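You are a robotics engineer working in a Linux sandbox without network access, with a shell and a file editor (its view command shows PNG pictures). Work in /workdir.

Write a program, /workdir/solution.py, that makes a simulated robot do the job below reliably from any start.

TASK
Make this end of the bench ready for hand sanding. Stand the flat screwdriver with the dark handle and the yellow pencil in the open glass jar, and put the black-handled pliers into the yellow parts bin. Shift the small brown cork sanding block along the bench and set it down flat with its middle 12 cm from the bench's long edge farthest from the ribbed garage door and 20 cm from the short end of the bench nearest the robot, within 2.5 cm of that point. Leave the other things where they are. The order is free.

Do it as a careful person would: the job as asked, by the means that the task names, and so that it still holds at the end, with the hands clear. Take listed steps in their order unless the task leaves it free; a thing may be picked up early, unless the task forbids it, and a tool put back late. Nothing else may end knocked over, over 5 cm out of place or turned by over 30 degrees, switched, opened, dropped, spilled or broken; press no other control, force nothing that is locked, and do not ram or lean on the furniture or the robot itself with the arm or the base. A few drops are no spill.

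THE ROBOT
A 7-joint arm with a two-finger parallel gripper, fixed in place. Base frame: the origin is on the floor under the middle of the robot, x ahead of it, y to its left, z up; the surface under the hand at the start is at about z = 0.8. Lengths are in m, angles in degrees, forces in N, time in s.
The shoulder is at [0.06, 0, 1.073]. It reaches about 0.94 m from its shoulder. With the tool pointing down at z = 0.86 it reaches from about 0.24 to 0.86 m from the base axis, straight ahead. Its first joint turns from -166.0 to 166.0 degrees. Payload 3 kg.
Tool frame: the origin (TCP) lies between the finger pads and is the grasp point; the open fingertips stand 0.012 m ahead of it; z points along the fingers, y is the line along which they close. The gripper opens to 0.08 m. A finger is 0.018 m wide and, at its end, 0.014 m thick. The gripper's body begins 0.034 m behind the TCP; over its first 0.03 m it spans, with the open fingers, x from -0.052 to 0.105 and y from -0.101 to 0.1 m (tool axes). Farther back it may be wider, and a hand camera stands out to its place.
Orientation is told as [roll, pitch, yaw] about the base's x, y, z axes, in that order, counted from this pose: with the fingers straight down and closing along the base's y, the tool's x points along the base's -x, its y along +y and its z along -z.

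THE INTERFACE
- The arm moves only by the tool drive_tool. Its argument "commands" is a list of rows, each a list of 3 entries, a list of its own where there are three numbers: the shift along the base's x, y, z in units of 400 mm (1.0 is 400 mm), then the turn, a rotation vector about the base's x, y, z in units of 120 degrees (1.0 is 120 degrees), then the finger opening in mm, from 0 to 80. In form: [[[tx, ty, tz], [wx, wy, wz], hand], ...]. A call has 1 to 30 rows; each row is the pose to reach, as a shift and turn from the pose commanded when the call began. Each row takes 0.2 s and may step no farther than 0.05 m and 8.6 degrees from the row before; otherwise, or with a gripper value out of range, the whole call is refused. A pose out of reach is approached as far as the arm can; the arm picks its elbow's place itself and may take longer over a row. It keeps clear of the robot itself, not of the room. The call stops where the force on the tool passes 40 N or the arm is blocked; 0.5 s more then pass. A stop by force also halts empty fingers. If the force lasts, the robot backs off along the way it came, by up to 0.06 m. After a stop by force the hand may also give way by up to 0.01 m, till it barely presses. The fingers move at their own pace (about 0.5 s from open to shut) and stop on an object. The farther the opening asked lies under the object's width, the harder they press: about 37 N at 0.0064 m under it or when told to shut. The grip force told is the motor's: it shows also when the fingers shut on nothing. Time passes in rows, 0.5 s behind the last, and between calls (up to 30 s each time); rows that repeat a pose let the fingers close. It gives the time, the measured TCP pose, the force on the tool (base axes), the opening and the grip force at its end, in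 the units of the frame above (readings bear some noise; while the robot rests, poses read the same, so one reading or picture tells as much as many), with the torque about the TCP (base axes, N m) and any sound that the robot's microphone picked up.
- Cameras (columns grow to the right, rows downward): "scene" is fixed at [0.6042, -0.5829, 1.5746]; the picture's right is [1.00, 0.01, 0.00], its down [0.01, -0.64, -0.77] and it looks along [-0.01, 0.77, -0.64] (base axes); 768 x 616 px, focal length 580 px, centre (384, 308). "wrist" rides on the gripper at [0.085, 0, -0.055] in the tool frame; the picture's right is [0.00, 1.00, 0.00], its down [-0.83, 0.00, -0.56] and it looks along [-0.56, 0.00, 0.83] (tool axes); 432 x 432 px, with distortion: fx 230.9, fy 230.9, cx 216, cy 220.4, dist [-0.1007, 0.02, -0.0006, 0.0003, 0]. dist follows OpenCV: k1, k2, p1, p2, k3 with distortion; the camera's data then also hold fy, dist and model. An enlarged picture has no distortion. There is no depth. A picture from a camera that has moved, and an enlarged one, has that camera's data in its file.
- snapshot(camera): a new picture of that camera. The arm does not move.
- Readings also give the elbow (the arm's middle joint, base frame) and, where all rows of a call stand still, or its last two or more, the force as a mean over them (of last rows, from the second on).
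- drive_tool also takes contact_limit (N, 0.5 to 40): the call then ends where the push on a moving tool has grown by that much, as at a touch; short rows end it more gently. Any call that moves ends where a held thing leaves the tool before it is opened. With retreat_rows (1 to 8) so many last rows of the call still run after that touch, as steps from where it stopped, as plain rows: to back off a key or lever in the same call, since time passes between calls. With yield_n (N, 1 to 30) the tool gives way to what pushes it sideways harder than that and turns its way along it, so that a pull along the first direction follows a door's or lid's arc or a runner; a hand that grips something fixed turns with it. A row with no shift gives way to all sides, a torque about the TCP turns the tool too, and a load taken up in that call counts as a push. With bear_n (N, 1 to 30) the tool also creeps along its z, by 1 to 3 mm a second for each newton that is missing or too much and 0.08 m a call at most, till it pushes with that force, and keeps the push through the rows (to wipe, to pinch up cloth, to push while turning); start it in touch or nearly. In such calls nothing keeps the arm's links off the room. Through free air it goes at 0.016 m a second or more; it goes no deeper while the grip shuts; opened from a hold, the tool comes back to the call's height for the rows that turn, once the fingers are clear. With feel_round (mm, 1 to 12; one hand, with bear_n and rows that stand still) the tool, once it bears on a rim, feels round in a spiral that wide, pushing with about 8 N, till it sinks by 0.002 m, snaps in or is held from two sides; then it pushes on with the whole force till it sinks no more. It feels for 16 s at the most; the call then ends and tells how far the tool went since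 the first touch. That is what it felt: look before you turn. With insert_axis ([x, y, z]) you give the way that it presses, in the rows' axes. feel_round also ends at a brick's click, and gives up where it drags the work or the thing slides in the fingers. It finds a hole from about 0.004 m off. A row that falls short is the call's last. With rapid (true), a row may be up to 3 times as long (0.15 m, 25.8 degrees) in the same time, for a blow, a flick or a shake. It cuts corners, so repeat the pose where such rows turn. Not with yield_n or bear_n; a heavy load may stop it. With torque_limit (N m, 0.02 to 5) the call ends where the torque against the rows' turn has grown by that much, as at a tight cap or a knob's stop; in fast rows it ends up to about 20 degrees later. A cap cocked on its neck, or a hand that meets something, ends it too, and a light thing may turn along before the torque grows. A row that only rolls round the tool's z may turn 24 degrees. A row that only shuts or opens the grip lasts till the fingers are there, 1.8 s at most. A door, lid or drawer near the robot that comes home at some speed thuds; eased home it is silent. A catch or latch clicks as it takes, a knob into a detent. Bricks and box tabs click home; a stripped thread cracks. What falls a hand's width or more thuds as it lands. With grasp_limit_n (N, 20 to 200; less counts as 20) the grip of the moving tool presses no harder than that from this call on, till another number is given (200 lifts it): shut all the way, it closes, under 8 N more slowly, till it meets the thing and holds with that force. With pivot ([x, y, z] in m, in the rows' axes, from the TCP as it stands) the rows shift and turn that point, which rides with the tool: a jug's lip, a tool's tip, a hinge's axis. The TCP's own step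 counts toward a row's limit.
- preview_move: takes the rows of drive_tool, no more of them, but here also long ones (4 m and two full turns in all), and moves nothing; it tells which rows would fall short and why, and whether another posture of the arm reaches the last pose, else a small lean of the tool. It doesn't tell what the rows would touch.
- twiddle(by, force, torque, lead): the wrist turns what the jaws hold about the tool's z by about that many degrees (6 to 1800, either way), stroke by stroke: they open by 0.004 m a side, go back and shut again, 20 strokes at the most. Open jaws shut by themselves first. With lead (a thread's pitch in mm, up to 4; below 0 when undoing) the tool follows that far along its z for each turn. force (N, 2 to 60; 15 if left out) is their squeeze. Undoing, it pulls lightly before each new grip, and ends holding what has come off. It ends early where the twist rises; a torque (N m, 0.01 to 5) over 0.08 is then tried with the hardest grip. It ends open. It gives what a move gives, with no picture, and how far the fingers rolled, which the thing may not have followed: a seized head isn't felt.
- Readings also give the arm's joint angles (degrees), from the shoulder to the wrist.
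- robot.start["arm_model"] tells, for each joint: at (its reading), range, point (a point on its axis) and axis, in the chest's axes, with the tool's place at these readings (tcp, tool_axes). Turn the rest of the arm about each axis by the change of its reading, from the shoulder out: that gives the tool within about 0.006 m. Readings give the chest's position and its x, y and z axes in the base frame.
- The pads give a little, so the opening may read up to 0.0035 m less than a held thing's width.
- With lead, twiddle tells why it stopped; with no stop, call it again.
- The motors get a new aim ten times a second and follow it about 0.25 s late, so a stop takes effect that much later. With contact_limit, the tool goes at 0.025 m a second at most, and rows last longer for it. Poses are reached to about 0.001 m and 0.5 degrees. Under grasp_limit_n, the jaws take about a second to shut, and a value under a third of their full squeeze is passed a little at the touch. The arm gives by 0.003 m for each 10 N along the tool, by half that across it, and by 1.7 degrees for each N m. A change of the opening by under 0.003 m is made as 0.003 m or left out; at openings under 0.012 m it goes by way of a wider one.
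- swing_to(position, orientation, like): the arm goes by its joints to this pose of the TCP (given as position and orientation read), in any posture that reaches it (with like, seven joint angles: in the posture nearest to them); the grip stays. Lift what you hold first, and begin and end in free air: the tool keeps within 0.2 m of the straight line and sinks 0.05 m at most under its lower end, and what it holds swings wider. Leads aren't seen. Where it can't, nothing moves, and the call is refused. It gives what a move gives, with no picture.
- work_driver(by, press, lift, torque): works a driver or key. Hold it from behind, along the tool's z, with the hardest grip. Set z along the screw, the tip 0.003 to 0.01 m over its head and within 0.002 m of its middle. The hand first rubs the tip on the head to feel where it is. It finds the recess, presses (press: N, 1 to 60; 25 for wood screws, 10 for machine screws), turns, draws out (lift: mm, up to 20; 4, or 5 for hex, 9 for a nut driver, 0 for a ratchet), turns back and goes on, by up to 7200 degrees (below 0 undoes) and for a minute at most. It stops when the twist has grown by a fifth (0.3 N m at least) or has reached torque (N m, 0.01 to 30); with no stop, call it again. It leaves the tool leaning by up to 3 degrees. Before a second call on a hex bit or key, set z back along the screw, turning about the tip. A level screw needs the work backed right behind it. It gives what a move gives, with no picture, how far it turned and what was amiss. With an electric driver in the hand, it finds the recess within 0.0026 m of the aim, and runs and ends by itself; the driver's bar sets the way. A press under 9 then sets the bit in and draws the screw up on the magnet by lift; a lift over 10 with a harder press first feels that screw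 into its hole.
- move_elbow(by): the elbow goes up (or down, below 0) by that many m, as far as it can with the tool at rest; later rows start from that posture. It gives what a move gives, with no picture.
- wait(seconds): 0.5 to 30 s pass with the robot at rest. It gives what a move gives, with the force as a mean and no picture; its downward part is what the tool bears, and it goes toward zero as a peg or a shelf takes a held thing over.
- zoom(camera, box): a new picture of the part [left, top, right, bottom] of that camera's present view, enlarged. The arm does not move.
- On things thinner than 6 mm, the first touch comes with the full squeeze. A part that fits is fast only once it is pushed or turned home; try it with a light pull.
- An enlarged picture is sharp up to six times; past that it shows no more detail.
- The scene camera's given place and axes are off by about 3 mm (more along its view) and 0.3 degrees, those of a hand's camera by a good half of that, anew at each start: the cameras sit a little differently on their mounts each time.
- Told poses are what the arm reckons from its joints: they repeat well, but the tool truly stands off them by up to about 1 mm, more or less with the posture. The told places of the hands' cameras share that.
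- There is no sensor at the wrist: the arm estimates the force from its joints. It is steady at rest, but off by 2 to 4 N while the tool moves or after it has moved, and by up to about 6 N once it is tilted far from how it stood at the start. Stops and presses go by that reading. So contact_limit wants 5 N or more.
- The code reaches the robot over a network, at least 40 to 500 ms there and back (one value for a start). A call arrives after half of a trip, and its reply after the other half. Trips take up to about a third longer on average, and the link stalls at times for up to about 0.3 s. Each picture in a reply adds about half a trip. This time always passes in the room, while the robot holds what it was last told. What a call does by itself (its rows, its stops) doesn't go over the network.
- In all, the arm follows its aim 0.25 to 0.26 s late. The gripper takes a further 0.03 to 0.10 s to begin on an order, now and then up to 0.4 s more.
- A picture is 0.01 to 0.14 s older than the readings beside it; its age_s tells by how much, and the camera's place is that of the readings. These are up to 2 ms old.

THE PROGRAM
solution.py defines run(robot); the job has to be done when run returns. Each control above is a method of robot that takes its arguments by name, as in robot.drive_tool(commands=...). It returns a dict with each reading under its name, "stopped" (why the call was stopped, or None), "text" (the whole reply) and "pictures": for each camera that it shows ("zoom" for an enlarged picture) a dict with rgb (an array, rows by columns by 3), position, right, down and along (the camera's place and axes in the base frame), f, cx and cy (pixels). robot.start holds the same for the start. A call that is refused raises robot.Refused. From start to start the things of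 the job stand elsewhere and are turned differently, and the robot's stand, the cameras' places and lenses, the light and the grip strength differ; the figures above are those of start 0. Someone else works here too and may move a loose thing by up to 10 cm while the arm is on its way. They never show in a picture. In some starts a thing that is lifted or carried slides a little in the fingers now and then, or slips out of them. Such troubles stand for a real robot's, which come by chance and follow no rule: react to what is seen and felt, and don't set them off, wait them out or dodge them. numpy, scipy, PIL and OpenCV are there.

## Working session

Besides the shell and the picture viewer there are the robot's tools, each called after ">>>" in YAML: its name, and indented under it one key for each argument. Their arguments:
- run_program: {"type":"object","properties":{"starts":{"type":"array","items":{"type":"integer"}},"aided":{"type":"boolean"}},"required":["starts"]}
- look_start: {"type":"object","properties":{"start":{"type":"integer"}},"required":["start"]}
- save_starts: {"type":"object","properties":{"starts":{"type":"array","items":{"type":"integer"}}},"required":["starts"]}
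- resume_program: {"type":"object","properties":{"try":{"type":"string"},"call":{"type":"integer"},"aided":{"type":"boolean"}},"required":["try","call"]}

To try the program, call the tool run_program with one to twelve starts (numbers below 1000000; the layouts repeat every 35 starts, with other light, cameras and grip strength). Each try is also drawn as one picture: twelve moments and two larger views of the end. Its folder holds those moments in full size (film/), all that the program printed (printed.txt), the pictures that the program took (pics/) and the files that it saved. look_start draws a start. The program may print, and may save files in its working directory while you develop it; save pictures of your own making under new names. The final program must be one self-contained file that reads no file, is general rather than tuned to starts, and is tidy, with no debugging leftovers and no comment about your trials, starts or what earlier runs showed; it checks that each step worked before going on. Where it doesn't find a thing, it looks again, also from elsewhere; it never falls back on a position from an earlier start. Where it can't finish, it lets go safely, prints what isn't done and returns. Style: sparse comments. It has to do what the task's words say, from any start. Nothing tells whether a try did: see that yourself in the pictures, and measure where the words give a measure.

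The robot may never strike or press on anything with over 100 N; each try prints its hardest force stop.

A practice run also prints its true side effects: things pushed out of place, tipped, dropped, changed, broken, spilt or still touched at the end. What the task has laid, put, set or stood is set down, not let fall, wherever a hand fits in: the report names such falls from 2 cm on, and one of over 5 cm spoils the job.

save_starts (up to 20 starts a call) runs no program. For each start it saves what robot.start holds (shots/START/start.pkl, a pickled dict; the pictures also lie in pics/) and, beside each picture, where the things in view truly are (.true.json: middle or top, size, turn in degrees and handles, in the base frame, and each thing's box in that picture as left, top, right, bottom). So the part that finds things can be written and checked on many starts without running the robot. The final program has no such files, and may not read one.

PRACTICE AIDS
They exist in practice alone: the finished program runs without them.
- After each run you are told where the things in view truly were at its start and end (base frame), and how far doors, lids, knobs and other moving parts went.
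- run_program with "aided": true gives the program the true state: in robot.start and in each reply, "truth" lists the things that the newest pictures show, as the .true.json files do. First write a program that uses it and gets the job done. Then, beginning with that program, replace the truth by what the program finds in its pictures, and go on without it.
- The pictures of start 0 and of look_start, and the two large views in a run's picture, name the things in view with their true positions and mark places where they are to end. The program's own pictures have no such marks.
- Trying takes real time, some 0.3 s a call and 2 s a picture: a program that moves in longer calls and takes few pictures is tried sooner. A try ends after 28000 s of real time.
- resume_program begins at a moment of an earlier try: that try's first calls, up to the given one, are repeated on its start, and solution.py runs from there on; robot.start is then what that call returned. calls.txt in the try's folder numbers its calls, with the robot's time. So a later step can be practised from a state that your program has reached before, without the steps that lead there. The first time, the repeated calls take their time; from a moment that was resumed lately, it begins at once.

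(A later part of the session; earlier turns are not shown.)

```bash
cd /workdir && cat src/e_view.py src/f_bench.py
```

```text
# ---------------------------------------------------------------- pictures

def lookup(image, pixels, border=np.nan):
    """Bilinear values at picture coordinates of any shape."""
    count = pixels.size // 2
    padded = np.full((-(-count // 1024) * 1024, 2), -9, np.float32)
    padded[:count] = np.nan_to_num(pixels.reshape(-1, 2) - 0.5, nan=-9)
    values = cv2.remap(image, padded.reshape(-1, 1024, 2), None, cv2.INTER_LINEAR, borderValue=(border,) * 4)
    return values.reshape((-1,) + image.shape[2:])[:count].reshape(pixels.shape[:-1] + image.shape[2:])


def masked_blur(image, sigma):
    seen = np.isfinite(image)
    weight = cv2.GaussianBlur(seen.astype(np.float32), (0, 0), sigma)
    total = cv2.GaussianBlur(np.where(seen, image, 0).astype(np.float32), (0, 0), sigma)
    return np.where(seen, total / np.maximum(weight, 1e-6), np.nan)


def ramp(value, low, high):
    return np.clip((value - low) / (high - low), 0, 1)


def bump(value, middle, width):
    return np.exp(-((value - middle) / width) ** 2)


class Camera:
    """What is learnt about one camera: how it truly sits on its mount, and how the bench looks in it."""

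    def __init__(self, spread):
        self.spread = spread * np.array([0.003, 0.003, 0.004, 0.005, 0.005, 0.005])
        self.error = np.zeros(6)
        self.bench_colour = np.array([0.34, 0.14])

    @staticmethod
    def correction(error):
        return frame(Rotation.from_rotvec(error[3:]).as_matrix(), error[:3])


class View:
    def __init__(self, picture, camera):
        self.camera = camera
        self.told = frame(np.array([picture[k] for k in ("right", "down", "along")]).T, picture["position"])
        self.told[:3, :3] = Rotation.from_matrix(self.told[:3, :3]).as_matrix()
        self.focal, self.centre = picture["f"], np.array([picture["cx"], picture["cy"]])
        self.distortion = picture.get("dist")
        self.rgb = np.asarray(picture["rgb"], np.float32) + 4
        self.size = np.array(self.rgb.shape[1::-1])
        self.hidden = np.zeros(self.rgb.shape[:2], np.uint8)
        self.cues = {}

    @property
    def pose(self):
        return self.told @ Camera.correction(self.camera.error)

    def project(self, points):
        pose = self.pose.astype(np.float32)
        local = (np.asarray(points, np.float32) - pose[:3, 3]) @ pose[:3, :3]
        xy = local[..., :2] / np.where(local[..., 2:] > 0.005, local[..., 2:], np.nan)
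        if self.distortion is not None:
            k1, k2, p1, p2, _ = np.asarray(self.distortion, np.float32)
            x, y = xy[..., 0], xy[..., 1]
            r2 = np.minimum(x * x + y * y, 4)
            gain = 1 + k1 * r2 + k2 * r2 * r2
            xy = np.stack([x * gain + 2 * p1 * x * y + p2 * (r2 + 2 * x * x),
                           y * gain + 2 * p2 * x * y + p1 * (r2 + 2 * y * y)], -1)
        return xy * np.float32(self.focal) + self.centre.astype(np.float32)

    def outline(self, points):
        pixels = self.project(points)
        pixels = pixels[np.isfinite(pixels).all(1)].clip(-2e4, 2e4)
        mask = np.zeros_like(self.hidden)
        if len(pixels) > 2:
            cv2.fillConvexPoly(mask, cv2.convexHull(pixels.astype(np.int32)), 1)
        return mask

    def hide(self, solids, pixels):
        """Blank out convex solids, given by their points."""
        mask = np.max([self.outline(points) for points in solids], axis=0)
        self.hidden |= cv2.dilate(mask, np.ones((2 * pixels + 1,) * 2, np.uint8))
        self.cues = {}

    def colour(self, sigma):
        """Yellowness and redness, which change little with the light."""
        r, g, b = np.moveaxis(cv2.GaussianBlur(self.rgb, (0, 0), sigma), -1, 0)
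        return np.stack([np.log((r + g) / (2 * b)), np.log(r / g)], -1)

    def cue(self, name):
        """A picture that is about 1 higher on a material than on the bench."""
        if name not in self.cues:
            sigma = 0.6 if name in ("dark", "steel", "pencil", "gold") else 1.3
            light = np.log(cv2.GaussianBlur(self.rgb.sum(2), (0, 0), 0.5))
            yellow, red = np.moveaxis(self.colour(sigma) - self.camera.bench_colour, -1, 0)
            image = {
                "light": lambda: light,
                "dark": lambda: -light - 2.2 * np.minimum(yellow, 0.3),
                "steel": lambda: ramp(-yellow, -0.05, 0.15),
                "pencil": lambda: ramp(yellow, 0.04, 0.32) * ramp(red, 0.42, 0.28),
                "gold": lambda: np.minimum(yellow, 0.7) * 2,
                "cork": lambda: ramp(red, 0.055, 0.11) * ramp(red, 0.26, 0.2) * ramp(yellow - 3 * red, 0.12, 0.0)
                * ramp(yellow, 0.08, 0.16),
                "plastic": lambda: ramp(yellow - 1.5 * np.maximum(red, 0), 0.15, 0.4),
                "glass": lambda: ramp(0.35 * yellow - red, 0.02, 0.075) * ramp(yellow, 0.3, 0.15),
                "rust": lambda: ramp(red - 0.5 * yellow, 0.05, 0.14),
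                "grey": lambda: ramp(-yellow, 0.03, 0.16),
            }[name]()
            self.cues[name] = np.where(self.hidden > 0, np.nan, image).astype(np.float32)
        return self.cues[name]

    def sample(self, name, points):
        return lookup(self.cue(name), self.project(points))

    def sharpness(self, points):
        """Pixels per millimetre, capped where more is of no use."""
        return np.minimum(self.focal / 1000 / np.linalg.norm(points - self.pose[:3, 3], axis=-1), 1.2)

    def overlooks(self, pose):
        """Whether the view is steep enough to tell where a thing lies; the fixed camera's always is."""
        return self.distortion is None or unit(self.pose[:3, 3] - pose[:3, 3])[2] > 0.55

    def sees(self, points):
        return np.isfinite(self.sample("light", points))


class Grid:
    """Cells in a level plane; rows run along the frame's y and columns along its x."""

    def __init__(self, pose, xs, ys, cell):
        self.pose, self.cell = pose, cell
        self.xs, self.ys = np.arange(*xs, cell), np.arange(*ys, cell)
        x, y = np.meshgrid(self.xs, self.ys)
        self.points = apply(pose, np.stack([x, y, np.zeros_like(x)], -1)).astype(np.float32)

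    def index(self, points):
        local = apply(np.linalg.inv(self.pose), points)
        return (local[..., :2] - [self.xs[0], self.ys[0]]) / self.cell

    def texture(self, view):
        sigma = 0.4 * self.cell * view.focal / (view.pose[2, 3] - BENCH_Z + 0.2)
        light = masked_blur(lookup(masked_blur(view.cue("light"), sigma), view.project(self.points)), 0.6)
        return np.clip(light - masked_blur(light, 4), -0.25, 0.25)


def polish(score, pose, moves, steps, rounds):
    """Pattern search; moves turns rows of offsets into transforms of the pose."""
    offsets = np.stack(combos(*[(0, -1, 1) if step else (0,) for step in steps]), 1) * steps
    for size in rounds:
        for _ in range(6):
            poses = moves(pose, offsets * size)
            best = np.argmax(score(poses, size))
            pose = poses[best]
            if best == 0:
                break
    return pose


def slide(pose, offsets):
    """Move a pose over the bench, along and across its own heading."""
    level = shift(*pose[:3, 3]) @ turn("z", heading(pose))
    return level @ shift(offsets[:, 0], offsets[:, 1]) @ turn("z", offsets[:, 2]) @ np.linalg.inv(level) @ pose



# ---------------------------------------------------------------- the bench

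def bench_edges(step):
    """Points on the end and the two long edges, with inward normals.

    The bench frame stands in the middle of the short end, with x running up the bench."""
    across, along = span(-0.41, 0.41, step), span(0.01, 0.8, step)
    points = [(0, y, 0) for y in across] + [(x, k * BENCH_WIDTH / 2, 0) for k in (-1, 1) for x in along]
    normals = [(1, 0, 0)] * len(across) + [(0, -k, 0) for k in (-1, 1) for _ in along]
    return np.array(points), np.array(normals, float)


def chipboard(view, grid):
    """From 1 where a view shows something bright, warm and flecked like the bench top, to -1."""
    light = view.cue("light")
    flecks = masked_blur(np.minimum(np.abs(masked_blur(light, 1) - masked_blur(light, 3)), 0.08), 4)
    bright = np.exp(masked_blur(light, 1.5)) * ramp(view.colour(2)[..., 0], 0.1, 0.2)
    image = np.log(1e-3 + bright * np.sqrt(flecks))
    image = 2 * ramp(image - np.nanpercentile(image, 93), -0.9, -0.45) - 1
    return lookup(image.astype(np.float32), view.project(grid.points))


def find_bench(views):
    """The end of the bench next to the robot: chipboard inside three edges and none outside them."""
    grid = Grid(flat(0, 0), (-1.8, 1.8), (-1.8, 1.8), 0.01)
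    layers = np.array([chipboard(view, grid) for view in views])
    wood = (np.nansum(layers, 0) / np.maximum(np.isfinite(layers).sum(0), 1)).astype(np.float32)
    middle, half = (len(grid.xs) / 2,) * 2, int(round(BENCH_WIDTH / 2 / grid.cell))
    x, y = np.meshgrid(grid.xs, grid.ys)
    outside = np.hypot(np.maximum(x, 0), np.maximum(np.abs(y) - BENCH_WIDTH / 2, 0))
    allowed = (outside > 0.05) & (outside < 0.7) & (x > -1.1)
    best = (-np.inf, None)
    for degrees in np.arange(0, 360, 1.5):
        turned = cv2.warpAffine(wood, cv2.getRotationMatrix2D(middle, degrees, 1), wood.shape)

        def mean(x0, x1, y0, y1):
            box = cv2.blur(turned, (x1 - x0, y1 - y0), anchor=(0, 0), borderType=cv2.BORDER_CONSTANT)
            return np.roll(box, (-y0, -x0), (0, 1))

        end = mean(0, 8, -half, half) - mean(-8, 0, -half, half)
        sides = sum(mean(0, 90, *sorted((k * half, k * (half - 8)))) - mean(0, 90, *sorted((k * half, k * (half + 8))))
                    for k in (-1, 1))
        score = np.where(allowed, 1.5 * end + sides + 2 * mean(0, 90, -half, half) - mean(-30, 0, -half, half), -9)
        at = np.unravel_index(np.argmax(score), score.shape)
        if score[at] > best[0]:
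            best = (score[at], flat(0, 0, np.radians(degrees)) @ shift(x[at], y[at]))
    return best[1]


def fit_bench(views, bench):
    """Refine the bench frame on the step in brightness at its edges."""
    points, normals = bench_edges(0.008)

    def score(poses, size):
        at, inward = apply(poses, points), normals @ np.swapaxes(poses[:, :3, :3], 1, 2)
        total = np.zeros(len(poses))
        for view in views:
            side_hidden = ((view.pose[:3, 3] - apply(bench, points)) * (normals @ bench[:3, :3].T)).sum(-1) > -0.02
            reach = 0.0015 + 0.001 * size
            step = view.sample("light", at + reach * inward) - view.sample("light", at - reach * inward)
            total += (np.nan_to_num(step).clip(-0.2, 0.6) * view.sharpness(at) * (0.3 + side_hidden)).sum(1)
        return total

    return polish(score, bench, slide, (0.001, 0.001, 0.002), (12, 6, 3, 1.5, 0.7))


def door_side(views, bench):
    """The side of the bench, as a sign of y, beyond which the most ribs run along it."""
    ribs = {}
    for side in (-1, 1):
        grid = Grid(bench, (-0.3, 1.5), sorted((0.46 * side, 1.2 * side)), 0.005)
        counts = [0]
        for view in views:
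            slope = np.gradient(masked_blur(view.sample("light", grid.points), 1), axis=0)
            seen = np.isfinite(slope).sum(1)
            line = np.nansum(np.clip(slope / 0.03, -1, 1), 1) / np.maximum(seen, 80)
            counts.append(ndimage.label(line > 0.5)[1] + ndimage.label(line < -0.5)[1])
        ribs[side] = sum(sorted(counts)[-3:])
    if abs(ribs[1] - ribs[-1]) < 6:
        return None
    return max(ribs, key=ribs.get)


def stereo_pairs(views):
    return [(i, j) for j in range(len(views)) for i in range(j)
            if np.linalg.norm(views[i].pose[:3, 3] - views[j].pose[:3, 3]) > 0.08]


def calibrate(views, bench):
    """Find how each camera sits on its mount, so that all views agree on the grain of the bench."""
    grid = Grid(bench, (0, 0.8), (-BENCH_WIDTH / 2, BENCH_WIDTH / 2), 0.002)
    textures = [grid.texture(view) for view in views]
    cameras = list({id(view.camera): view.camera for view in views}.values())
    size, slack = 24, 9
    matches = []
    for i, j in stereo_pairs(views):
        for r, c in zip(*combos(*[np.arange(slack, n - size - slack, size) for n in textures[0].shape])):
            patch = textures[i][r:r + size, c:c + size]
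            area = textures[j][r - slack:r + size + slack, c - slack:c + size + slack]
            if not np.isfinite(patch.sum() + area.sum()):
                continue
            fit = cv2.matchTemplate(area, patch, cv2.TM_CCOEFF_NORMED)
            _, peak, _, (x, y) = cv2.minMaxLoc(fit)
            if peak > 0.65 and 0 < min(x, y) and max(x, y) < 2 * slack:
                fine = [(a - b) / (2 * (a + b - 2 * peak) - 1e-9) for a, _, b in (fit[y, x - 1:x + 2], fit[y - 1:y + 2, x])]
                point = grid.points[r + size // 2, c + size // 2]
                offset = bench[:3, :2] @ (np.array([x, y]) + fine - slack) * grid.cell
                matches.append(((i, j), (point, point + offset)))
    if len(matches) < 30:
        return
    index, points = (np.array(column) for column in zip(*matches))
    poses = np.array([view.pose for view in views])[index]
    rays = np.einsum("...ji,...j->...i", poses[..., :3, :3], points - poses[..., :3, 3])
    told = np.array([view.told for view in views])
    owner = [cameras.index(view.camera) for view in views]
    spread = np.array([camera.spread for camera in cameras])

    def misfit(errors):
        fixes = np.array([Camera.correction(e) for e in errors.reshape(-1, 6) * spread])
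        eyes = (told @ fixes[owner])[index]
        ways = np.einsum("...ij,...j->...i", eyes[..., :3, :3], rays)
        hits = eyes[..., :2, 3] + ways[..., :2] * ((BENCH_Z - eyes[..., 2, 3]) / ways[..., 2])[..., None]
        return np.r_[(hits[:, 0] - hits[:, 1]).ravel() / 0.001, errors]

    errors = np.zeros(spread.size)
    for scale in (5, 1):
        errors = optimize.least_squares(misfit, errors, loss="cauchy", f_scale=scale, max_nfev=40).x
    if np.abs(errors).max() < 6:
        for camera, error in zip(cameras, errors.reshape(-1, 6) * spread):
            camera.error = error


def bare_bench(views, grid):
    """Cells where two views show the same grain, so that nothing can lie there."""
    textures = [grid.texture(view) for view in views]
    best = np.zeros(textures[0].shape)
    for i, j in stereo_pairs(views):
        both = 0 * textures[i] * textures[j]
        aa, bb, ab = (masked_blur(both + textures[m] * textures[n], 4) for m, n in ((i, i), (j, j), (i, j)))
        best = np.fmax(best, ab / np.sqrt(aa * bb + 4e-7))
    return best > 0.65


def learn_colours(views, grid, bare):
    for camera in {view.camera for view in views}:
        colours = np.vstack([lookup(view.colour(1.3), view.project(grid.points[bare]))[view.sees(grid.points[bare])]
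                             for view in views if view.camera is camera])
        if len(colours) > 500:
            camera.bench_colour = np.median(colours, 0)
```

```bash
cd /workdir && cat src/g_things.py dev/spy.py; ls dev runs; cat dev/lib.py dev/t_mem.py
```

```text
# ---------------------------------------------------------------- finding things

class Tubes:
    """A part made of balls (x, y, z, radius) that are strung along axes."""

    def __init__(self, cue, balls, axes=(1.0, 0, 0), ends=(), weight=1.0):
        self.cue, self.weight, self.ends = cue, weight, ends
        self.points, self.radii = balls[:, :3], balls[:, 3:]
        self.axes = np.broadcast_to(axes, self.points.shape)
        self.halo = max(0.005, 0.5 * self.radii.mean())

    def edges(self, poses, eye, reach):
        """Points just inside and just outside the outline seen from the eye, by pose and side."""
        centres = apply(poses, self.points)[:, None]
        axes = (self.axes @ np.swapaxes(poses[:, :3, :3], 1, 2))[:, None]
        across = np.cross(axes, unit(centres - eye))
        end_on = np.linalg.norm(across, axis=-1, keepdims=True) < 0.35
        across = np.where(end_on, np.nan, unit(across)) * np.array([1, -1])[:, None, None]
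        inside = [centres + np.maximum(self.radii - reach, 0) * across]
        outside = [centres + (self.radii + reach) * across]
        for end in self.ends:
            way = (reach + 0.002) * np.array([np.sign(end), 0, 0])
            tips = np.tile(self.points[np.abs(self.points[:, 0] - end) < 0.0021], (2, 2, 1))
            inside.append(apply(poses[:, None], tips - way))
            outside.append(apply(poses[:, None], tips + way))
        return np.concatenate(inside, 2), np.concatenate(outside, 2)

    def distance(self, x, y):
        return np.min([np.hypot(x - p[0], y - p[1]) - r for p, r in zip(self.points, self.radii)], axis=0)


class Hull:
    """A convex part, given by its corners."""

    def __init__(self, cue, points, weight=1.0):
        self.cue, self.points, self.weight, self.halo = cue, points, weight, 0.014

    def edges(self, poses, eye, reach):
        eye = apply(np.linalg.inv(poses[0]), eye[None])[0]
        rays = self.points - eye
        ahead = unit(rays.mean(0))
        right = unit(np.cross(ahead, [0.3, 0.9, 0.1]))
        seen = rays @ np.array([right, np.cross(ahead, right)]).T / np.maximum(rays @ ahead, 1e-3)[:, None]
        outline = self.points[cv2.convexHull(seen.astype(np.float32), returnPoints=False)[:, 0]]
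        inside, outside = [], []
        for a, b in zip(outline, np.roll(outline, 1, 0)):
            count = int(np.linalg.norm(b - a) / 0.005) + 1
            line = a + (np.arange(count)[:, None] + 0.5) / count * (b - a)
            across = unit(np.cross(b - a, a - eye))
            across *= reach * np.sign(across @ (a - self.points.mean(0)))
            inside.append(line - across)
            outside.append(line + across)
        return apply(poses, np.vstack(inside))[:, None], apply(poses, np.vstack(outside))[:, None]

    def distance(self, x, y):
        planes = spatial.ConvexHull(self.points[:, :2]).equations
        return np.max([a * x + b * y + c for a, b, c in planes], axis=0)


def corners(*levels):
    return np.array([(x, y, z) for z, x0, x1, y0, y1 in levels for x in (x0, x1) for y in (y0, y1)])


def section(tool, low, high):
    return np.insert(tool.balls[(tool.balls[:, 0] >= low) & (tool.balls[:, 0] <= high)], 2, 0, axis=1)


PARTS = {
    "bin": [Hull("plastic", corners((0, -0.111, 0.111, -0.068, 0.068), (BIN_HEIGHT, -0.116, 0.116, -0.075, 0.075)))],
    "sander": [Hull("rust", corners((0.02, -0.058, 0.118, -0.055, 0.055), (0.046, -0.05, 0.116, -0.055, 0.055))),
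               Hull("grey", corners((0.133, -0.014, 0.114, -0.03, 0.03), (0.164, -0.013, 0.11, -0.031, 0.031))),
               Hull("grey", corners((0.134, -0.105, -0.03, -0.015, 0.015), (0.161, -0.079, -0.02, -0.015, 0.015)), 0.5)],
    "jar": [Tubes("gold", np.c_[0.0435 * circle(48) + 0.1417 * UP, np.full(48, 0.0015)], np.cross(UP, circle(48))),
            Hull("glass", np.vstack([0.047 * circle(24) + z * UP for z in (0.004, 0.13)]))],
    "block": [Hull("cork", corners(*[(z, -0.0545, 0.0545, -0.0315, 0.0315) for z in (0, 0.027)]))],
    "screwdriver": [Tubes("dark", section(SCREWDRIVER, -1, 0), ends=(-0.1075,)),
                    Tubes("dark", section(SCREWDRIVER, 0.01, 0.1))],
    "pliers": [Tubes("dark", section(PLIERS, -1, 0.012), ends=(-0.0865,)),
               Hull("steel", corners((0, 0.032, 0.072, -0.0125, 0.0125), (0.004, 0.032, 0.086, -0.006, 0.006)), 0.5)],
    "pencil": [Tubes("pencil", section(PENCIL, -0.059, 0.058), ends=(-0.0575, 0.057))],
}
HIDING = {"bin": [1.04 * PARTS["bin"][0].points], "block": [1.06 * PARTS["block"][0].points],
          "sander": [corners((0, *box[:4]), (box[4], *box[:4])) for box in SANDER_BOXES[:4]]}
SYMMETRIC = ("pencil", "block", "bin")
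CONVINCING = {"bin": 0.35, "sander": 0.18, "jar": 0.17, "block": 0.3, "screwdriver": 0.29, "pliers": 0.29, "pencil": 0.5}
SEEN_INSIDE = {"pencil": 0.45, "screwdriver": 0.22, "pliers": 0.012}


class Finder:
    """Looks for one thing in some views, in which the tall things that may hide it are blanked out."""

    def __init__(self, name, views, others):
        self.name, self.views, self.parts = name, views, PARTS[name]
        self.weights = np.array([part.weight for part in self.parts])
        solids = [apply(pose, solid) for other, pose in others.items() if other != name
                  for solid in HIDING.get(other, ())]
        self.layers = []
        for view in views:
            covered = np.max([view.outline(solid) for solid in solids] + [view.hidden], axis=0) > 0
            self.layers.append({part.cue: np.where(covered, np.float32(np.nan), view.cue(part.cue))
                                for part in self.parts})

    def contrasts(self, poses, reach):
        """By part and pose: how well the outline shows, and how much of it is in sight."""
        totals, amounts = np.zeros((2, len(self.parts), len(poses)))
        for view, layer in zip(self.views, self.layers):
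            sharp = view.sharpness(poses[0, :3, 3])
            for k, part in enumerate(self.parts):
                inside, outside = (lookup(layer[part.cue], view.project(points))
                                   for points in part.edges(poses, view.pose[:3, 3], reach + 0.0006 / sharp))
                steps = np.clip(inside - outside, -0.5, 1)
                step = 0.7 * steps.min(1) + 0.3 * steps.max(1)
                totals[k] += sharp * np.nansum(step, 1) / step.shape[1]
                amounts[k] += sharp * np.isfinite(step).mean(1)
        return totals / (amounts + 0.15), amounts

    def score(self, poses, size):
        return self.weights @ self.contrasts(poses, 0.0008 * size)[0] / self.weights.sum()

    def likeness(self, pose):
        means = self.contrasts(pose[None], 0.002)[0][:, 0]
        likeness = np.average(means, weights=self.weights) / 2 + means.min() / 2
        if self.name in TOOLS:  # unlike the edge of something long, a tool does not go on past its ends
            likeness -= 0.6 * self.contrasts(pose @ shift([-0.125, 0.125]), 0.002)[0][0].max(initial=0.15) - 0.09
        return likeness

    def in_sight(self, pose):
        return self.contrasts(pose[None], 0.002)[1].min()

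    def fit(self, pose):
        """The best pose on the bench near a guess, and its likeness."""
        rounds = (20, 10, 5, 2, 1) if self.name in ("bin", "sander") else (4, 2, 1, 0.5)
        pose = polish(self.score, pose, slide, (0.001, 0.001, 0.01 * (self.name != "jar")), rounds)
        if self.name == "pencil":
            pose = max((pose, pose @ turn("z", np.pi)), key=self.eraser)
        return pose, self.likeness(pose)

    def eraser(self, pose):
        rubber, ferrule = (apply(pose, shift(span(*xs, 0.001))[:, :3, 3]) for xs in ((-0.073, -0.067), (-0.066, -0.059)))
        return sum(np.nansum(view.sample("rust", rubber)) + np.nansum(view.sample("steel", ferrule))
                   for view in self.views)

    def top_view(self, part, grid):
        height = (resting(self.name)[2, 3] + part.points[:, 2].mean()) * UP
        values = np.array([lookup(masked_blur(layer[part.cue], 1), view.project(grid.points + height))
                           for view, layer in zip(self.views, self.layers)])
        if part.cue == "dark":
            values = np.array([np.clip(value - masked_blur(value, 0.03 / grid.cell), 0, 0.4) for value in values])
        weights = np.isfinite(values) * np.array([view.sharpness(grid.points) for view in self.views])
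        mean = (np.nan_to_num(values) * weights).sum(0) / (weights.sum(0) + 0.05)
        return (mean ** 4 if self.name == "bin" else mean).astype(np.float32)

    def candidates(self, grid, count):
        """The poses on a grid in the bench frame at which the top view is most like the thing."""
        half = int(0.14 / grid.cell)
        x, y = np.meshgrid(*[np.arange(-half, half + 1) * grid.cell] * 2)
        matches = []
        for part in self.parts:
            image, distance = self.top_view(part, grid), part.distance(x, y)
            inside, halo = distance < 0.0005, (distance > 0.002) & (distance < 0.002 + part.halo)
            for side in (halo & (y > 0), halo & (y < 0)) if part.cue == "dark" else (halo,):
                matches.append((image, (inside / inside.sum() - side / side.sum()).astype(np.float32)))
        angles = np.arange(0, 1 if self.name == "jar" else 180 if self.name in SYMMETRIC else 360, 4.0)
        scores = np.zeros((len(angles),) + grid.points.shape[:2], np.float32)
        for score, angle in zip(scores, angles):
            spin = cv2.getRotationMatrix2D((half, half), -angle, 1)
            each = [cv2.filter2D(image, -1, cv2.warpAffine(kernel, spin, kernel.shape), borderType=cv2.BORDER_CONSTANT)
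                    for image, kernel in matches]
            score += np.mean(each, 0) + np.min(each, 0)
        scores[:, (grid.xs < 0.012) | (np.abs(grid.ys[:, None]) > BENCH_WIDTH / 2 - 0.012)] = -9
        for _ in range(count):
            k, r, c = np.unravel_index(np.argmax(scores), scores.shape)
            yield grid.pose @ shift(grid.xs[c], grid.ys[r]) @ turn("z", np.radians(angles[k])) @ resting(self.name)
            near, alike = int(0.03 / grid.cell), np.abs((angles - angles[k] + 180) % 360 - 180) < 40
            scores[alike, max(r - near, 0):r + near, max(c - near, 0):c + near] = -9

    def search(self, bench, middle=(0.4, 0.0), reach=0.5, count=4):
        """The best pose in a square of the bench, and its likeness."""
        xs, ys = np.add.outer(middle, (-reach, reach))
        grid = Grid(bench, xs, ys, 0.002 if self.name in TOOLS or self.name == "jar" else 0.004)
        best = (None, -np.inf)
        for k, guess in enumerate(self.candidates(grid, 3 * count)):
            if k >= count and best[1] > 1.4 * CONVINCING[self.name]:
                break
            best = max(best, self.fit(guess), key=lambda found: found[1])
        return best

    def track(self, bench, known):
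        """The best pose near a known one, or farther off if someone has moved the thing."""
        pose, likeness = self.fit(known)
        if likeness < 1.7 * CONVINCING[self.name]:
            far, far_likeness = self.search(bench, (np.linalg.inv(bench) @ known)[:2, 3], 0.22, 2)
            if far_likeness > likeness + 0.08 and apart(far, known)[0] < 0.16:
                pose, likeness = far, far_likeness
        if self.name == "jar":
            pose = flat(*pose[:2, 3], heading(known))
        elif self.name in ("block", "bin") and pose[:3, 0] @ known[:3, 0] < 0:
            pose = pose @ turn("z", np.pi)
        return pose, likeness

    def in_hand(self, tool, hold):
        """The hold that the pictures show: a thing may slide between the pads, and the heavy pliers may turn."""
        pads, known, turns = tool @ shift(z=PAD_Z), tool @ np.linalg.inv(hold), self.name == "pliers"

        def moves(pose, offsets):
            along = shift(*(offsets[:, :1] * pose[:3, 0] + offsets[:, 1:2] * pose[:3, 2]).T)
            return pads @ turn("y", offsets[:, 2]) @ np.linalg.inv(pads) @ along @ pose

        def score(poses, size):
            slid = (np.linalg.inv(poses) @ pads)[:, :3, 3] - pads_of(hold)
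            return self.score(poses, size) - 5 * np.linalg.norm(slid, axis=1)

        slides = span(-0.016, 0.016, 0.004)
        offsets = combos([0, -0.01, 0.01], [0], np.radians(span(-100, 100, 2))) if turns else combos(slides, slides, [0])
        guesses = np.vstack([known[None], moves(known, np.stack(offsets, 1))])
        fits = np.array([polish(score, guess, moves, (0.001, 0.0007, 0.008 * turns), (3, 1.5, 0.7))
                         for guess in (known, guesses[np.argmax(score(guesses, 4))])])
        before, after = score(known[None], 2)[0], score(fits, 2)
        best = fits[np.argmax(after)]
        if after.max() > max(0.2, before + 0.08, before / 0.8) and self.in_sight(best) > 0.3:
            return np.linalg.inv(best) @ tool
        return hold

    def in_jar(self, jar):
        """How well the views show the tool leaning in the jar."""
        bearing, lean, foot, side = combos(np.radians(np.arange(0, 360, 8)), np.radians([10, 17, 23, 30]),
                                           (-0.04, -0.025), (-0.02, 0, 0.02))
        poses = (jar @ turn("z", bearing) @ shift(foot, side, JAR_FLOOR) @ turn("y", np.pi / 2 + lean)
                 @ shift(-TOOLS[self.name].reach))

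        def moves(pose, offsets):
            return (pose @ shift(0, offsets[:, 0], offsets[:, 1]) @ turn("y", offsets[:, 2]) @ turn("z", offsets[:, 3]))

        fits = [polish(self.score, pose, moves, (0.001, 0.001, 0.015, 0.015), (4, 2, 1))
                for pose in poses[np.argsort(self.score(poses, 5))[-3:]]]
        return max(((pose, self.likeness(pose)) for pose in fits), key=lambda found: found[1])

    def dark_share(self, pose):
        """The share of the bin's inside that something dark covers; what shows through its low end is left out."""
        rim = Grid(pose @ shift(z=BIN_HEIGHT), (-0.1, 0.1), (-0.06, 0.06), 0.002).points
        shares = [0.0]
        for view, layer in zip(self.views, self.layers):
            rays = rim - view.pose[:3, 3]
            lower = apply(np.linalg.inv(pose), rim + rays * (BIN_LIP - BIN_HEIGHT) / rays[..., 2:])
            plastic = np.where(np.abs(lower[..., 0]) < 0.095, lookup(layer["plastic"], view.project(rim)), np.nan)
            if view.distortion is not None and (plastic > 0.7).mean() > 0.15:
                light = view.sample("light", rim)
                dark = (plastic < 0.3) & (light < np.median(light[plastic > 0.7]) - 0.3)
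                shares.append(dark.sum() / np.isfinite(plastic).sum())
        return max(shares)


import pickle, time, traceback
TN={'pencil':'pencil','screwdriver':'flat screwdriver','pliers':'pliers','block':'sanding block','jar':'brush jar','bin':'parts bin','sander':'sheet sander'}
OUT=[]; SPY=None; PICS=[]; STATES=[]
def packed(p): return dict(p,rgb=cv2.imencode('.png',p['rgb'])[1])
def log(*a): OUT.append(' '.join(str(x) for x in a))
def note(name,pose,*sc):
    w=SPY and SPY.t.get(TN.get(name.split()[0])); e=''
    if w: e='err '+str(((pose[:2,3]-w['centre'][:2])*1000).round())
    log('   see',name,pose[:3,3].round(3),round(float(np.degrees(heading(pose)))),e,np.round(sc,2))
def note_hold(name,a,b):
    f=lambda h:f"{(np.linalg.inv(h)[:3,3]*1000).round()} {np.degrees(np.arctan2(h[0,2],h[0,0])):.0f}"
    log('   hold',name,f(a),'->',f(b))
def note_text(t): log('  ',t)
class Spy:
    def __init__(s,r): s.r=r; s.start=r.start; s.Refused=r.Refused; s.t={x['name']:x for x in r.start.get('truth',[])}; s.n=0; s.job=None
    def __getattr__(s,k):
        def f(**a):
            o=getattr(s.r,k)(**a); s.n+=1; held=s.job and s.job.load and s.job.load.name
            for x in o.get('truth',[]):
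                old=s.t.get(x['name'])
                if old and 'centre' in x and x['name']!=TN.get(held) and np.linalg.norm(np.subtract(old['centre'],x['centre']))>.003: log('   MOVED',x['name'],old['centre'],x['centre'],old.get('yaw'),x.get('yaw'),'tilt',x.get('tilt'))
                s.t[x['name']]=x
            if o.get('pictures') and s.job:
                arm=s.job.arm
                PICS.append(dict(n=s.n,cam=a['camera'],pic=packed(list(o['pictures'].values())[0]),pose=arm.pose,q=arm.joints,opening=arm.opening,truth=dict(s.t),things=dict(s.job.things),held=s.job.load and (s.job.load.name,s.job.load.hold)))
            if k in('snapshot','zoom'): return o
            if 'position' in o:
                w=s.t.get(TN.get(held)); m=''
                if w:
                    R=Rotation.from_euler('xyz',o['orientation'],degrees=True).as_matrix()@TOOL_DOWN
                    m=f"{held} t{w['tilt']} inhand {(R.T@(np.array(w['centre'])-o['position'])*1000).round(0)}"
                log(s.n,k[:5],o['time'],np.round(o['position'],3).tolist(),'q',np.round(o['joint angles']).astype(int).tolist(),'F',o['wrist_force'][2],'op',o['opening'],m,(o['stopped'] or '')[:90],o.get('sound') or '')
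            return o
        return f
def run(robot):
    global SPY
    import faulthandler; faulthandler.enable()
    t0=time.process_time(); SPY=Spy(robot); job=Job(SPY); SPY.job=job
    import builtins
    def p(*a):
        log('PRINT',*a); builtins.print(*a); pl=job.planner
        STATES.append(dict(n=SPY.n,msg=a,things=dict(pl.things),standing=dict(pl.standing),failures=list(pl.failures),margin=pl.margin,load=job.load and dict(vars(job.load)),goal=job.goal))
    globals()['print']=p
    for m in ('take','put_in','lay','confirm','survey','put_aside'):
        def wrap(m=m,f=getattr(job,m)):
            def g(*a): log('==',m,*[x for x in a if isinstance(x,str)],f'cpu {time.process_time()-t0:.0f}'); return f(*a)
            return g
        setattr(job,m,wrap())
    try: job.run()
    except Exception: log(traceback.format_exc()); raise
    finally:
        log('goal',job.goal,'cpu',round(time.process_time()-t0),'MB',__import__('resource').getrusage(0).ru_maxrss//1024)
        open('log.txt','w').write('\n'.join(OUT))
        pickle.dump(dict(pics=PICS,states=STATES,goal=job.goal,bench=job.planner.bench,cams={k:(c.error,c.bench_colour) for k,c in job.eyes.cameras.items()},start={k:v for k,v in robot.start.items() if k!='pictures'}),open('pics.pkl','wb'))
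dev:
a.png
b.png
c.png
collect.py
common.py
exp1.py
exp2.py
h_job_old.py
inh.py
lg.py
lib.py
m0.png
m1.png
m2.png
m3.png
m4.png
mon.sh
o0.txt
o1.txt
slides.py
spy.py
sum.py
t_b.py
t_c.py
t_col.py
t_d.py
t_ds.py
t_ik.py
t_mem.py
t_o.py
t_p.py
t_plan.py
t_q.py
t_r.py
t_rf.py
t_s.py
t_sv.py
t_x.py
vw.py

runs:
003_start2
004_start5
005_start30
006_start30
007_start30
008_start0
008_start1
008_start2
008_start3
009_start12
009_start15
009_start17
009_start20
009_start23
009_start27
009_start29
009_start31
009_start33
009_start4
009_start6
009_start9
010_start30
011_start35
011_start39
011_start41
011_start44
011_start51
011_start66
012_start70
012_start71
012_start72
012_start73
012_start74
012_start75
012_start76
012_start77
012_start78
012_start79
012_start80
012_start81
013_start74
013_start76
013_start77
013_start82
013_start83
013_start84
013_start85
013_start86
013_start87
013_start88
013_start89
013_start90
014_start87
014_start91
015_start88
import glob
from common import *
for f in sorted(glob.glob('/workdir/src/[a-y]_*.py')): exec(compile(open(f).read(),f,'exec'))
def truth_things(t,bench_=None):
    th={}
    def F(k,dy=0): return flat(*t[k]['centre'][:2],np.radians(t[k]['yaw']+dy))
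    if 'pencil' in t: th['pencil']=F('pencil',-90)@PENCIL.resting
    if 'flat screwdriver' in t: th['screwdriver']=F('flat screwdriver')@SCREWDRIVER.resting
    if 'pliers' in t: th['pliers']=F('pliers')@shift(0,0.007)@PLIERS.resting
    if 'sanding block' in t: th['block']=F('sanding block')
    if 'brush jar' in t: th['jar']=F('brush jar')
    if 'parts bin' in t: th['bin']=F('parts bin',-90)
    if 'sheet sander' in t: th['sander']=F('sheet sander')
    elif bench_ is not None:
        c,u,v,a=bench_; th['sander']=flat(*(c+.1095*u+.3247*v),np.radians(a+142))
    return th
def true_bench(t):
    c,u,v,a=bench(t); return flat(*(c+.42*v),np.arctan2(u[1],u[0]))
def survey_dirs(): return sorted(glob.glob('/workdir/runs/00[89]_start*'),key=lambda d:int(d.split('start')[1]))
def load_views(L,K,cams):
    views=[]
    for l in L:
        v=View(l['pic'],cams[l['cam']]); sol=[apply(l['pose'],p) for p in fingers(l['opening'])+[PALM]]
        if l['cam']=='scene': sol+=K.solids(l['q'])+[apply(l['pose'],p) for p in FITTINGS]
        v.hide(sol,3); views.append(v)
    return views
def load_survey(d):
    D=pickle.load(open(d+'/survey.pkl','rb')); K=Kinematics(D['start']); cams={'scene':Camera(1),'wrist':Camera(.6)}
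    s=int(d.split('start')[1]); t=load(s%35)[1]
    return s,load_views(D['log'],K,cams),t,cams
def load_cal(d):
    s,V,t,cams=load_survey(d); b,cs=pickle.load(open(d+'/cal.pkl','rb'))
    for c,(e,col) in zip(cams.values(),cs): c.error,c.bench_colour=e,col
    return s,V,t,b
def overlay(v,name,pose,size=280,cue=None,draw=True):
    eye=apply(np.linalg.inv(pose),v.pose[None,:3,3])[0]
    P=[v.project(apply(pose,sum(p.edges(eye,1e-5)).reshape(-1,3)/2)) for p in PARTS[name]]
    A=np.vstack(P)
    if not np.isfinite(A).all(): return None
    c=(A.min(0)+A.max(0))/2; h=(A.max(0)-A.min(0)).max()*.62
    if (c<0).any() or (c>v.size).any(): return None
    k=size/2/h; M=np.array([[k,0,size/2-k*(c[0]-.5)],[0,k,size/2-k*(c[1]-.5)]])
    src=(255*np.clip(v.rgb/200,0,1)**.7).astype(np.uint8) if cue is None else np.dstack([np.nan_to_num(v.cue(cue)*255).clip(0,255).astype(np.uint8)]*3)
    im=cv2.warpAffine(src,M,(size,size),flags=cv2.INTER_LINEAR)
    for p,col in zip(P,[(0,255,255),(255,0,255),(0,255,0)]):
        if draw:
            for x in (p-c)*k+size/2: cv2.circle(im,(int(round(x[0])),int(round(x[1]))),1,col,-1)
    return im
def load_run(r,s):
    D=pickle.load(open(glob.glob(f'/workdir/runs/{r}_start{s}')[0]+'/pics.pkl','rb')); K=Kinematics(D['start']); cams={'scene':Camera(1),'wrist':Camera(.6)}
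    for k,(e,c) in D['cams'].items(): cams[k].error,cams[k].bench_colour=e,c
    for x in D['pics']: x['pic']['rgb']=cv2.imdecode(x['pic']['rgb'],1)
    D['K']=K; D['cameras']=cams; D['by']={x['n']:x for x in D['pics']}
    return D
def run_views(D,ns): return load_views([D['by'][n] for n in ns],D['K'],D['cameras'])
def draw(v,things,h=420,cue=None):
    im=(255*np.clip(v.rgb/220,0,1)**.7).astype(np.uint8) if cue is None else np.dstack([np.nan_to_num(v.cue(cue)*200+40).clip(0,255).astype(np.uint8)]*3)
    k=h/im.shape[0]; im=cv2.resize(im,None,fx=k,fy=k,interpolation=cv2.INTER_AREA); m=cv2.resize(v.hidden,im.shape[1::-1],interpolation=cv2.INTER_NEAREST)
    cv2.drawContours(im,cv2.findContours(m,cv2.RETR_LIST,cv2.CHAIN_APPROX_NONE)[0],-1,(255,0,0),1)
    for n,p in things.items():
        for part in PARTS[n.split()[0]]:
            P=v.project(sum(part.edges(p[None],v.pose[:3,3],1e-5)).reshape(-1,3)/2)*k
            for x in P[np.isfinite(P).all(1)].clip(-9,5000): cv2.circle(im,(int(x[0]),int(x[1])),0,(0,255,255) if ' ' not in n else (255,0,255),-1)
    return im
from lib import *
import resource,time
rss=lambda:resource.getrusage(resource.RUSAGE_SELF).ru_maxrss//1024
D=load_run('012',81); print('loaded',rss())
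ns=[x['n'] for x in D['pics']][:10]; print(ns); V=run_views(D,ns); t0=time.time()
b=find_bench(V); print('bench',rss(),time.time()-t0); door_side(V,b); calibrate(V,b); print('cal',rss(),time.time()-t0); b=fit_bench(V,b)
g=Grid(b,(0,.9),(-.42,.42),.002); bare=bare_bench(V,g); learn_colours(V,g,bare); print('bare',rss(),time.time()-t0); th={}
for n in PARTS:
    th[n],l=Finder(n,V,th).search(b,(-.08,.85),(-.5,.5)); print(n,round(l,2),rss(),round(time.time()-t0,1))
tt=truth_things(D['pics'][9]['truth']); f=Finder('screwdriver',V,th); print(f.fit(tt['screwdriver'])[1],f.contrasts(f.fit(tt['screwdriver'])[0][None],.002))
pl=Planner(D['K']); pl.things.update(th); pl.things.update(tt); pl.bench=b
for n in TOOLS: pl.for_tool(n,D['goal'],True); print(n,rss(),round(time.time()-t0,1))
```

```bash
cd /workdir/dev && free -m && cat t_sv.py t_ds.py sum.py lg.py slides.py vw.py && python3 lg.py 014 87 0 40
```

```text
               total        used        free      shared  buff/cache   available
Mem:            3984         289        3784          13          70        3695
Swap:              0           0           0
from lib import *
import sys,time
TN={'pencil':'pencil','screwdriver':'flat screwdriver','pliers':'pliers','block':'sanding block','jar':'brush jar','bin':'parts bin','sander':'sheet sander'}
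def one(tag,V,b,tt):
    th={}; o=tag; t0=time.time()
    for n in PARTS:
        f=Finder(n,V,th); p,l=f.search(b); th[n]=p; e=np.linalg.norm((p-tt[n])[:2,3])*1000 if n in tt else -1
        o+=f' {n[:3]} {l:.2f}'+(f'!!{e:.0f}' if e>10 else '')
        if n in TOOLS:
            g=Grid(b,(-.1,.9),(-.5,.5),.002); C=list(f.candidates(g,8)); rank=[k for k,c in enumerate(C) if apart(c,tt[n])[0]<.02]
            fl=[f.fit(c) for c in C if apart(c,tt[n])[0]>.1]; fl=[l for p,l in fl if apart(p,tt[n])[0]>.1]
            o+=f'(r{rank[0] if rank else "X"} f{max(fl+[0]):.2f})'
    print(o,flush=True)
for a in sys.argv[1:]:
    if a.startswith('old'):
        for d in survey_dirs()[int(a[3])::2]:
            s,V,t,b=load_cal(d); one(str(s),V,b,truth_things(t,bench(t)))
    else:
        r,s=a.split(':'); D=load_run(r,s); k=max(i for i,x in enumerate(D['pics']) if not x['things']); P=D['pics'][max(0,k-7):k+1]
        one(a,run_views(D,[x['n'] for x in P]),D['bench'],truth_things(P[-1]['truth']))
from lib import *
import sys
o=[]
for d in survey_dirs():
    s,V,t,b=load_cal(d); th=truth_things(t,bench(t))
    o.append(f"{s}:"+"/".join(f"{Finder('bin',[v],th).dark_share(th['bin']):.3f}" for v in V if v.distortion is not None and Finder('bin',[v],th).dark_share(th['bin'])>0.002)+f" j{Finder('pencil',V[-4:],th).in_jar(th['jar'])[1]:.2f},{Finder('screwdriver',V[-4:],{}).in_jar(th['jar'])[1]:.2f}")
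print(' | '.join(o))
for r,s in [('010',30)]+[('011',k) for k in (35,39,41,44,51,66)]:
    D=load_run(r,s); o=[]
    for x in D['pics']:
        if x['cam']!='wrist' or 'bin' not in x['things'] or (x['held'] and x['held'][0]=='pliers'): continue
        tr=x['truth']; inb=np.linalg.norm(np.subtract(tr['pliers']['centre'],tr['parts bin']['centre'])[:2])<.1
        sh=Finder('bin',run_views(D,[x['n']]),x['things']).dark_share(x['things']['bin'])
        if sh>0.002: o.append(f"{x['n']}{'IN' if inb else '-'}{sh:.3f}")
    print(s,' '.join(o))
import sys,glob,re
for pat in sys.argv[1:]:
  for d in sorted(glob.glob(f'/workdir/runs/{pat}*'),key=lambda d:int(d.split('start')[1])):
    try: L=open(d+'/log.txt').read().split('\n')
    except Exception: print(d,'no log'); continue
    o=[]; step=''; n=0
    for l in L:
        m=re.match(r'(\d+) ',l)
        if m: n=m[1]
        if l.startswith('=='):
            w=l.split(); step=w[1]; o.append({'take':'T','put_in':'P','lay':'L','confirm':'C','survey':'SURVEY','put_aside':'ASIDE'}.get(w[1],w[1])+(':'+w[2][:3] if w[1]=='take' else ''))
        elif l.startswith('PRINT') or 'Error' in l: o.append(f'\n    !!{n} '+l[:150]+'\n   ')
        elif 'put ' in l[:8]: o.append('(g%s l%s)'%tuple(f'{float(x)*1000:.0f}' if 'inf' not in x else x for x in l.split()[3::2]))
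        elif 'MOVED' in l:
            a,b=[eval(x) for x in re.findall(r'\[.*?\]',l)]; dist=sum((x-y)**2 for x,y in zip(a[:2],b[:2]))**.5
            name=l.split('MOVED ')[1].split(' [')[0]
            if dist>.03 or (name not in('pencil','pliers','flat screwdriver') ) or step=='take': o.append(f'<{n} {name[:12]} {dist*1000:.0f}>')
            elif name=='pliers' and step=='put_in': o.append(f'[drop {1000*(a[2]-b[2]):.0f} t{l.split()[-1]}]')
        elif 'hold' in l[:9]:
            a,b=l.split('->'); a=a[a.index('['):]
            if a.strip()!=b.strip(): o.append(f'{{{n} {a}->{b}}}'.replace('.','').replace('  ',' '))
        elif 'in jar' in l or 'dark share' in l: o.append(l.split()[-1].strip('[]'))
        elif m and ('left the' in l or 'thud' in l or 'blocked' in l or 'passed' in l): o.append(f'\n    ##{n} '+l[l.index(' op '):][:170]+'\n   ')
    print(d.split('/')[-1],' '.join(o),L[-1].split(']')[-1])
import sys,re,glob
d=glob.glob(f'/workdir/runs/{sys.argv[1]}_start{sys.argv[2]}')[0]; a,b=int(sys.argv[3]),int(sys.argv[4]); n=0
for l in open(d+'/log.txt').read().split('\n'):
    m=re.match(r'(\d+) ',l)
    if m: n=int(m[1])
    if a<=n<=b:
        if len(sys.argv)<6: l=re.sub(r' q \[.*?\]','',l)
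        print(re.sub(r' +',' ',l.replace('stopped in row','STOP').replace('the force on the tool changed by as much as was asked; the commanded','touch').replace(' drive',''))[:200])
import sys,glob,re,numpy as np
for pat in sys.argv[1:]:
  for d in sorted(glob.glob(f'/workdir/runs/{pat}*')):
    o=[]; last=None; step=''
    try: L=open(d+'/log.txt').read().split('\n')
    except Exception: continue
    for l in L:
        m=re.match(r'(\d+) \w+ (\S+) \[.*?, .*?, (.*?)\].* op (\S+) (\w+) t(\d+) inhand \[(.*?)\]',l)
        if l.startswith('== '): step=l.split()[1]
        if l.startswith('== take'): last=None; k=0
        if m:
            p=np.array(m[7].split(),float); t=float(m[2]); z=float(m[3])
            if last is None: t0=t-1.3; o.append(f'|{m[5][:3]}')
            elif np.abs(p-last).max()>3.2 and not (m[5]=='pliers' and z<.99 and step!='take'): o.append(f"{m[1]}@{tl-t0:.0f}-{t-t0:.0f}s:"+("OUT" if float(m[4])<.002 else ','.join(f'{x:.0f}' for x in p-last)))
            last=p; tl=t
    s=' '.join(o)
    if '@' in s: print(d.split('/')[-1],s)
from lib import *
import sys
ims=[]
for a in sys.argv[1:]:
    r,s,ns=a.split(':'); D=load_run(r,s)
    for n in map(int,ns.split(',')):
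        x=D['by'][n]; th=dict(x['things'])
        if x['held']: th[x['held'][0]]=x['pose']@np.linalg.inv(x['held'][1])
        im=draw(run_views(D,[n])[0],th,400); cv2.putText(im,f'{s}:{n}',(4,14),0,.5,(0,255,0)); ims.append(im)
save('/workdir/v.png',grid(ims,3))
== survey cpu 0
3 3.6 [0.274, 0.718, 1.14] F 2.5 op 0.08 
6 8.1 [0.233, 0.476, 1.145] F 3.8 op 0.08 
9 12.5 [0.411, 0.688, 1.173] F 1.4 op 0.08 
12 15.5 [0.483, 0.422, 1.204] F 2.0 op 0.08 
15 18.4 [0.547, 0.324, 1.205] F 3.1 op 0.08 
18 22.3 [0.501, 0.601, 1.195] F 1.2 op 0.08 
21 27.9 [0.253, 0.364, 1.145] F 1.6 op 0.08 
24 31.9 [0.298, 0.636, 1.144] F 1.3 op 0.08 
27 35.0 [0.351, 0.652, 1.147] F 0.2 op 0.08 
30 38.4 [0.336, 0.417, 1.145] F 1.4 op 0.08 
33 42.9 [0.533, 0.611, 1.172] F 1.5 op 0.08 
36 45.7 [0.624, 0.38, 1.205] F -0.2 op 0.08 
 see bin [0.736 0.435 0.8 ] -136 err [-2. 1.] [0.73]
 see sander [0.373 0.283 0.8 ] 52 err [-2. 3.] [0.47]
 see jar [0.487 0.667 0.8 ] 90 err [-2. 1.] [0.49]
 see block [0.272 0.74 0.8 ] 90 err [-3. 1.] [0.74]
 see screwdriver [0.212 0.523 0.812] -123 err [-2. 4.] [0.45]
 see pliers [0.131 0.322 0.808] 43 err [-8. 7.] [0.56]
 see pencil [0.334 0.559 0.804] -167 err [-5. 0.] [0.86]
== take pencil cpu 27
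39 76.9 [0.344, 0.554, 1.006] F 0.9 op 0.0255 
40 77.7 [0.335, 0.56, 0.992] F 3.5 op 0.0255 
 see pencil [0.336 0.56 0.804] -167 err [-3. 1.] [0.78 0.74 2.1 ]
```

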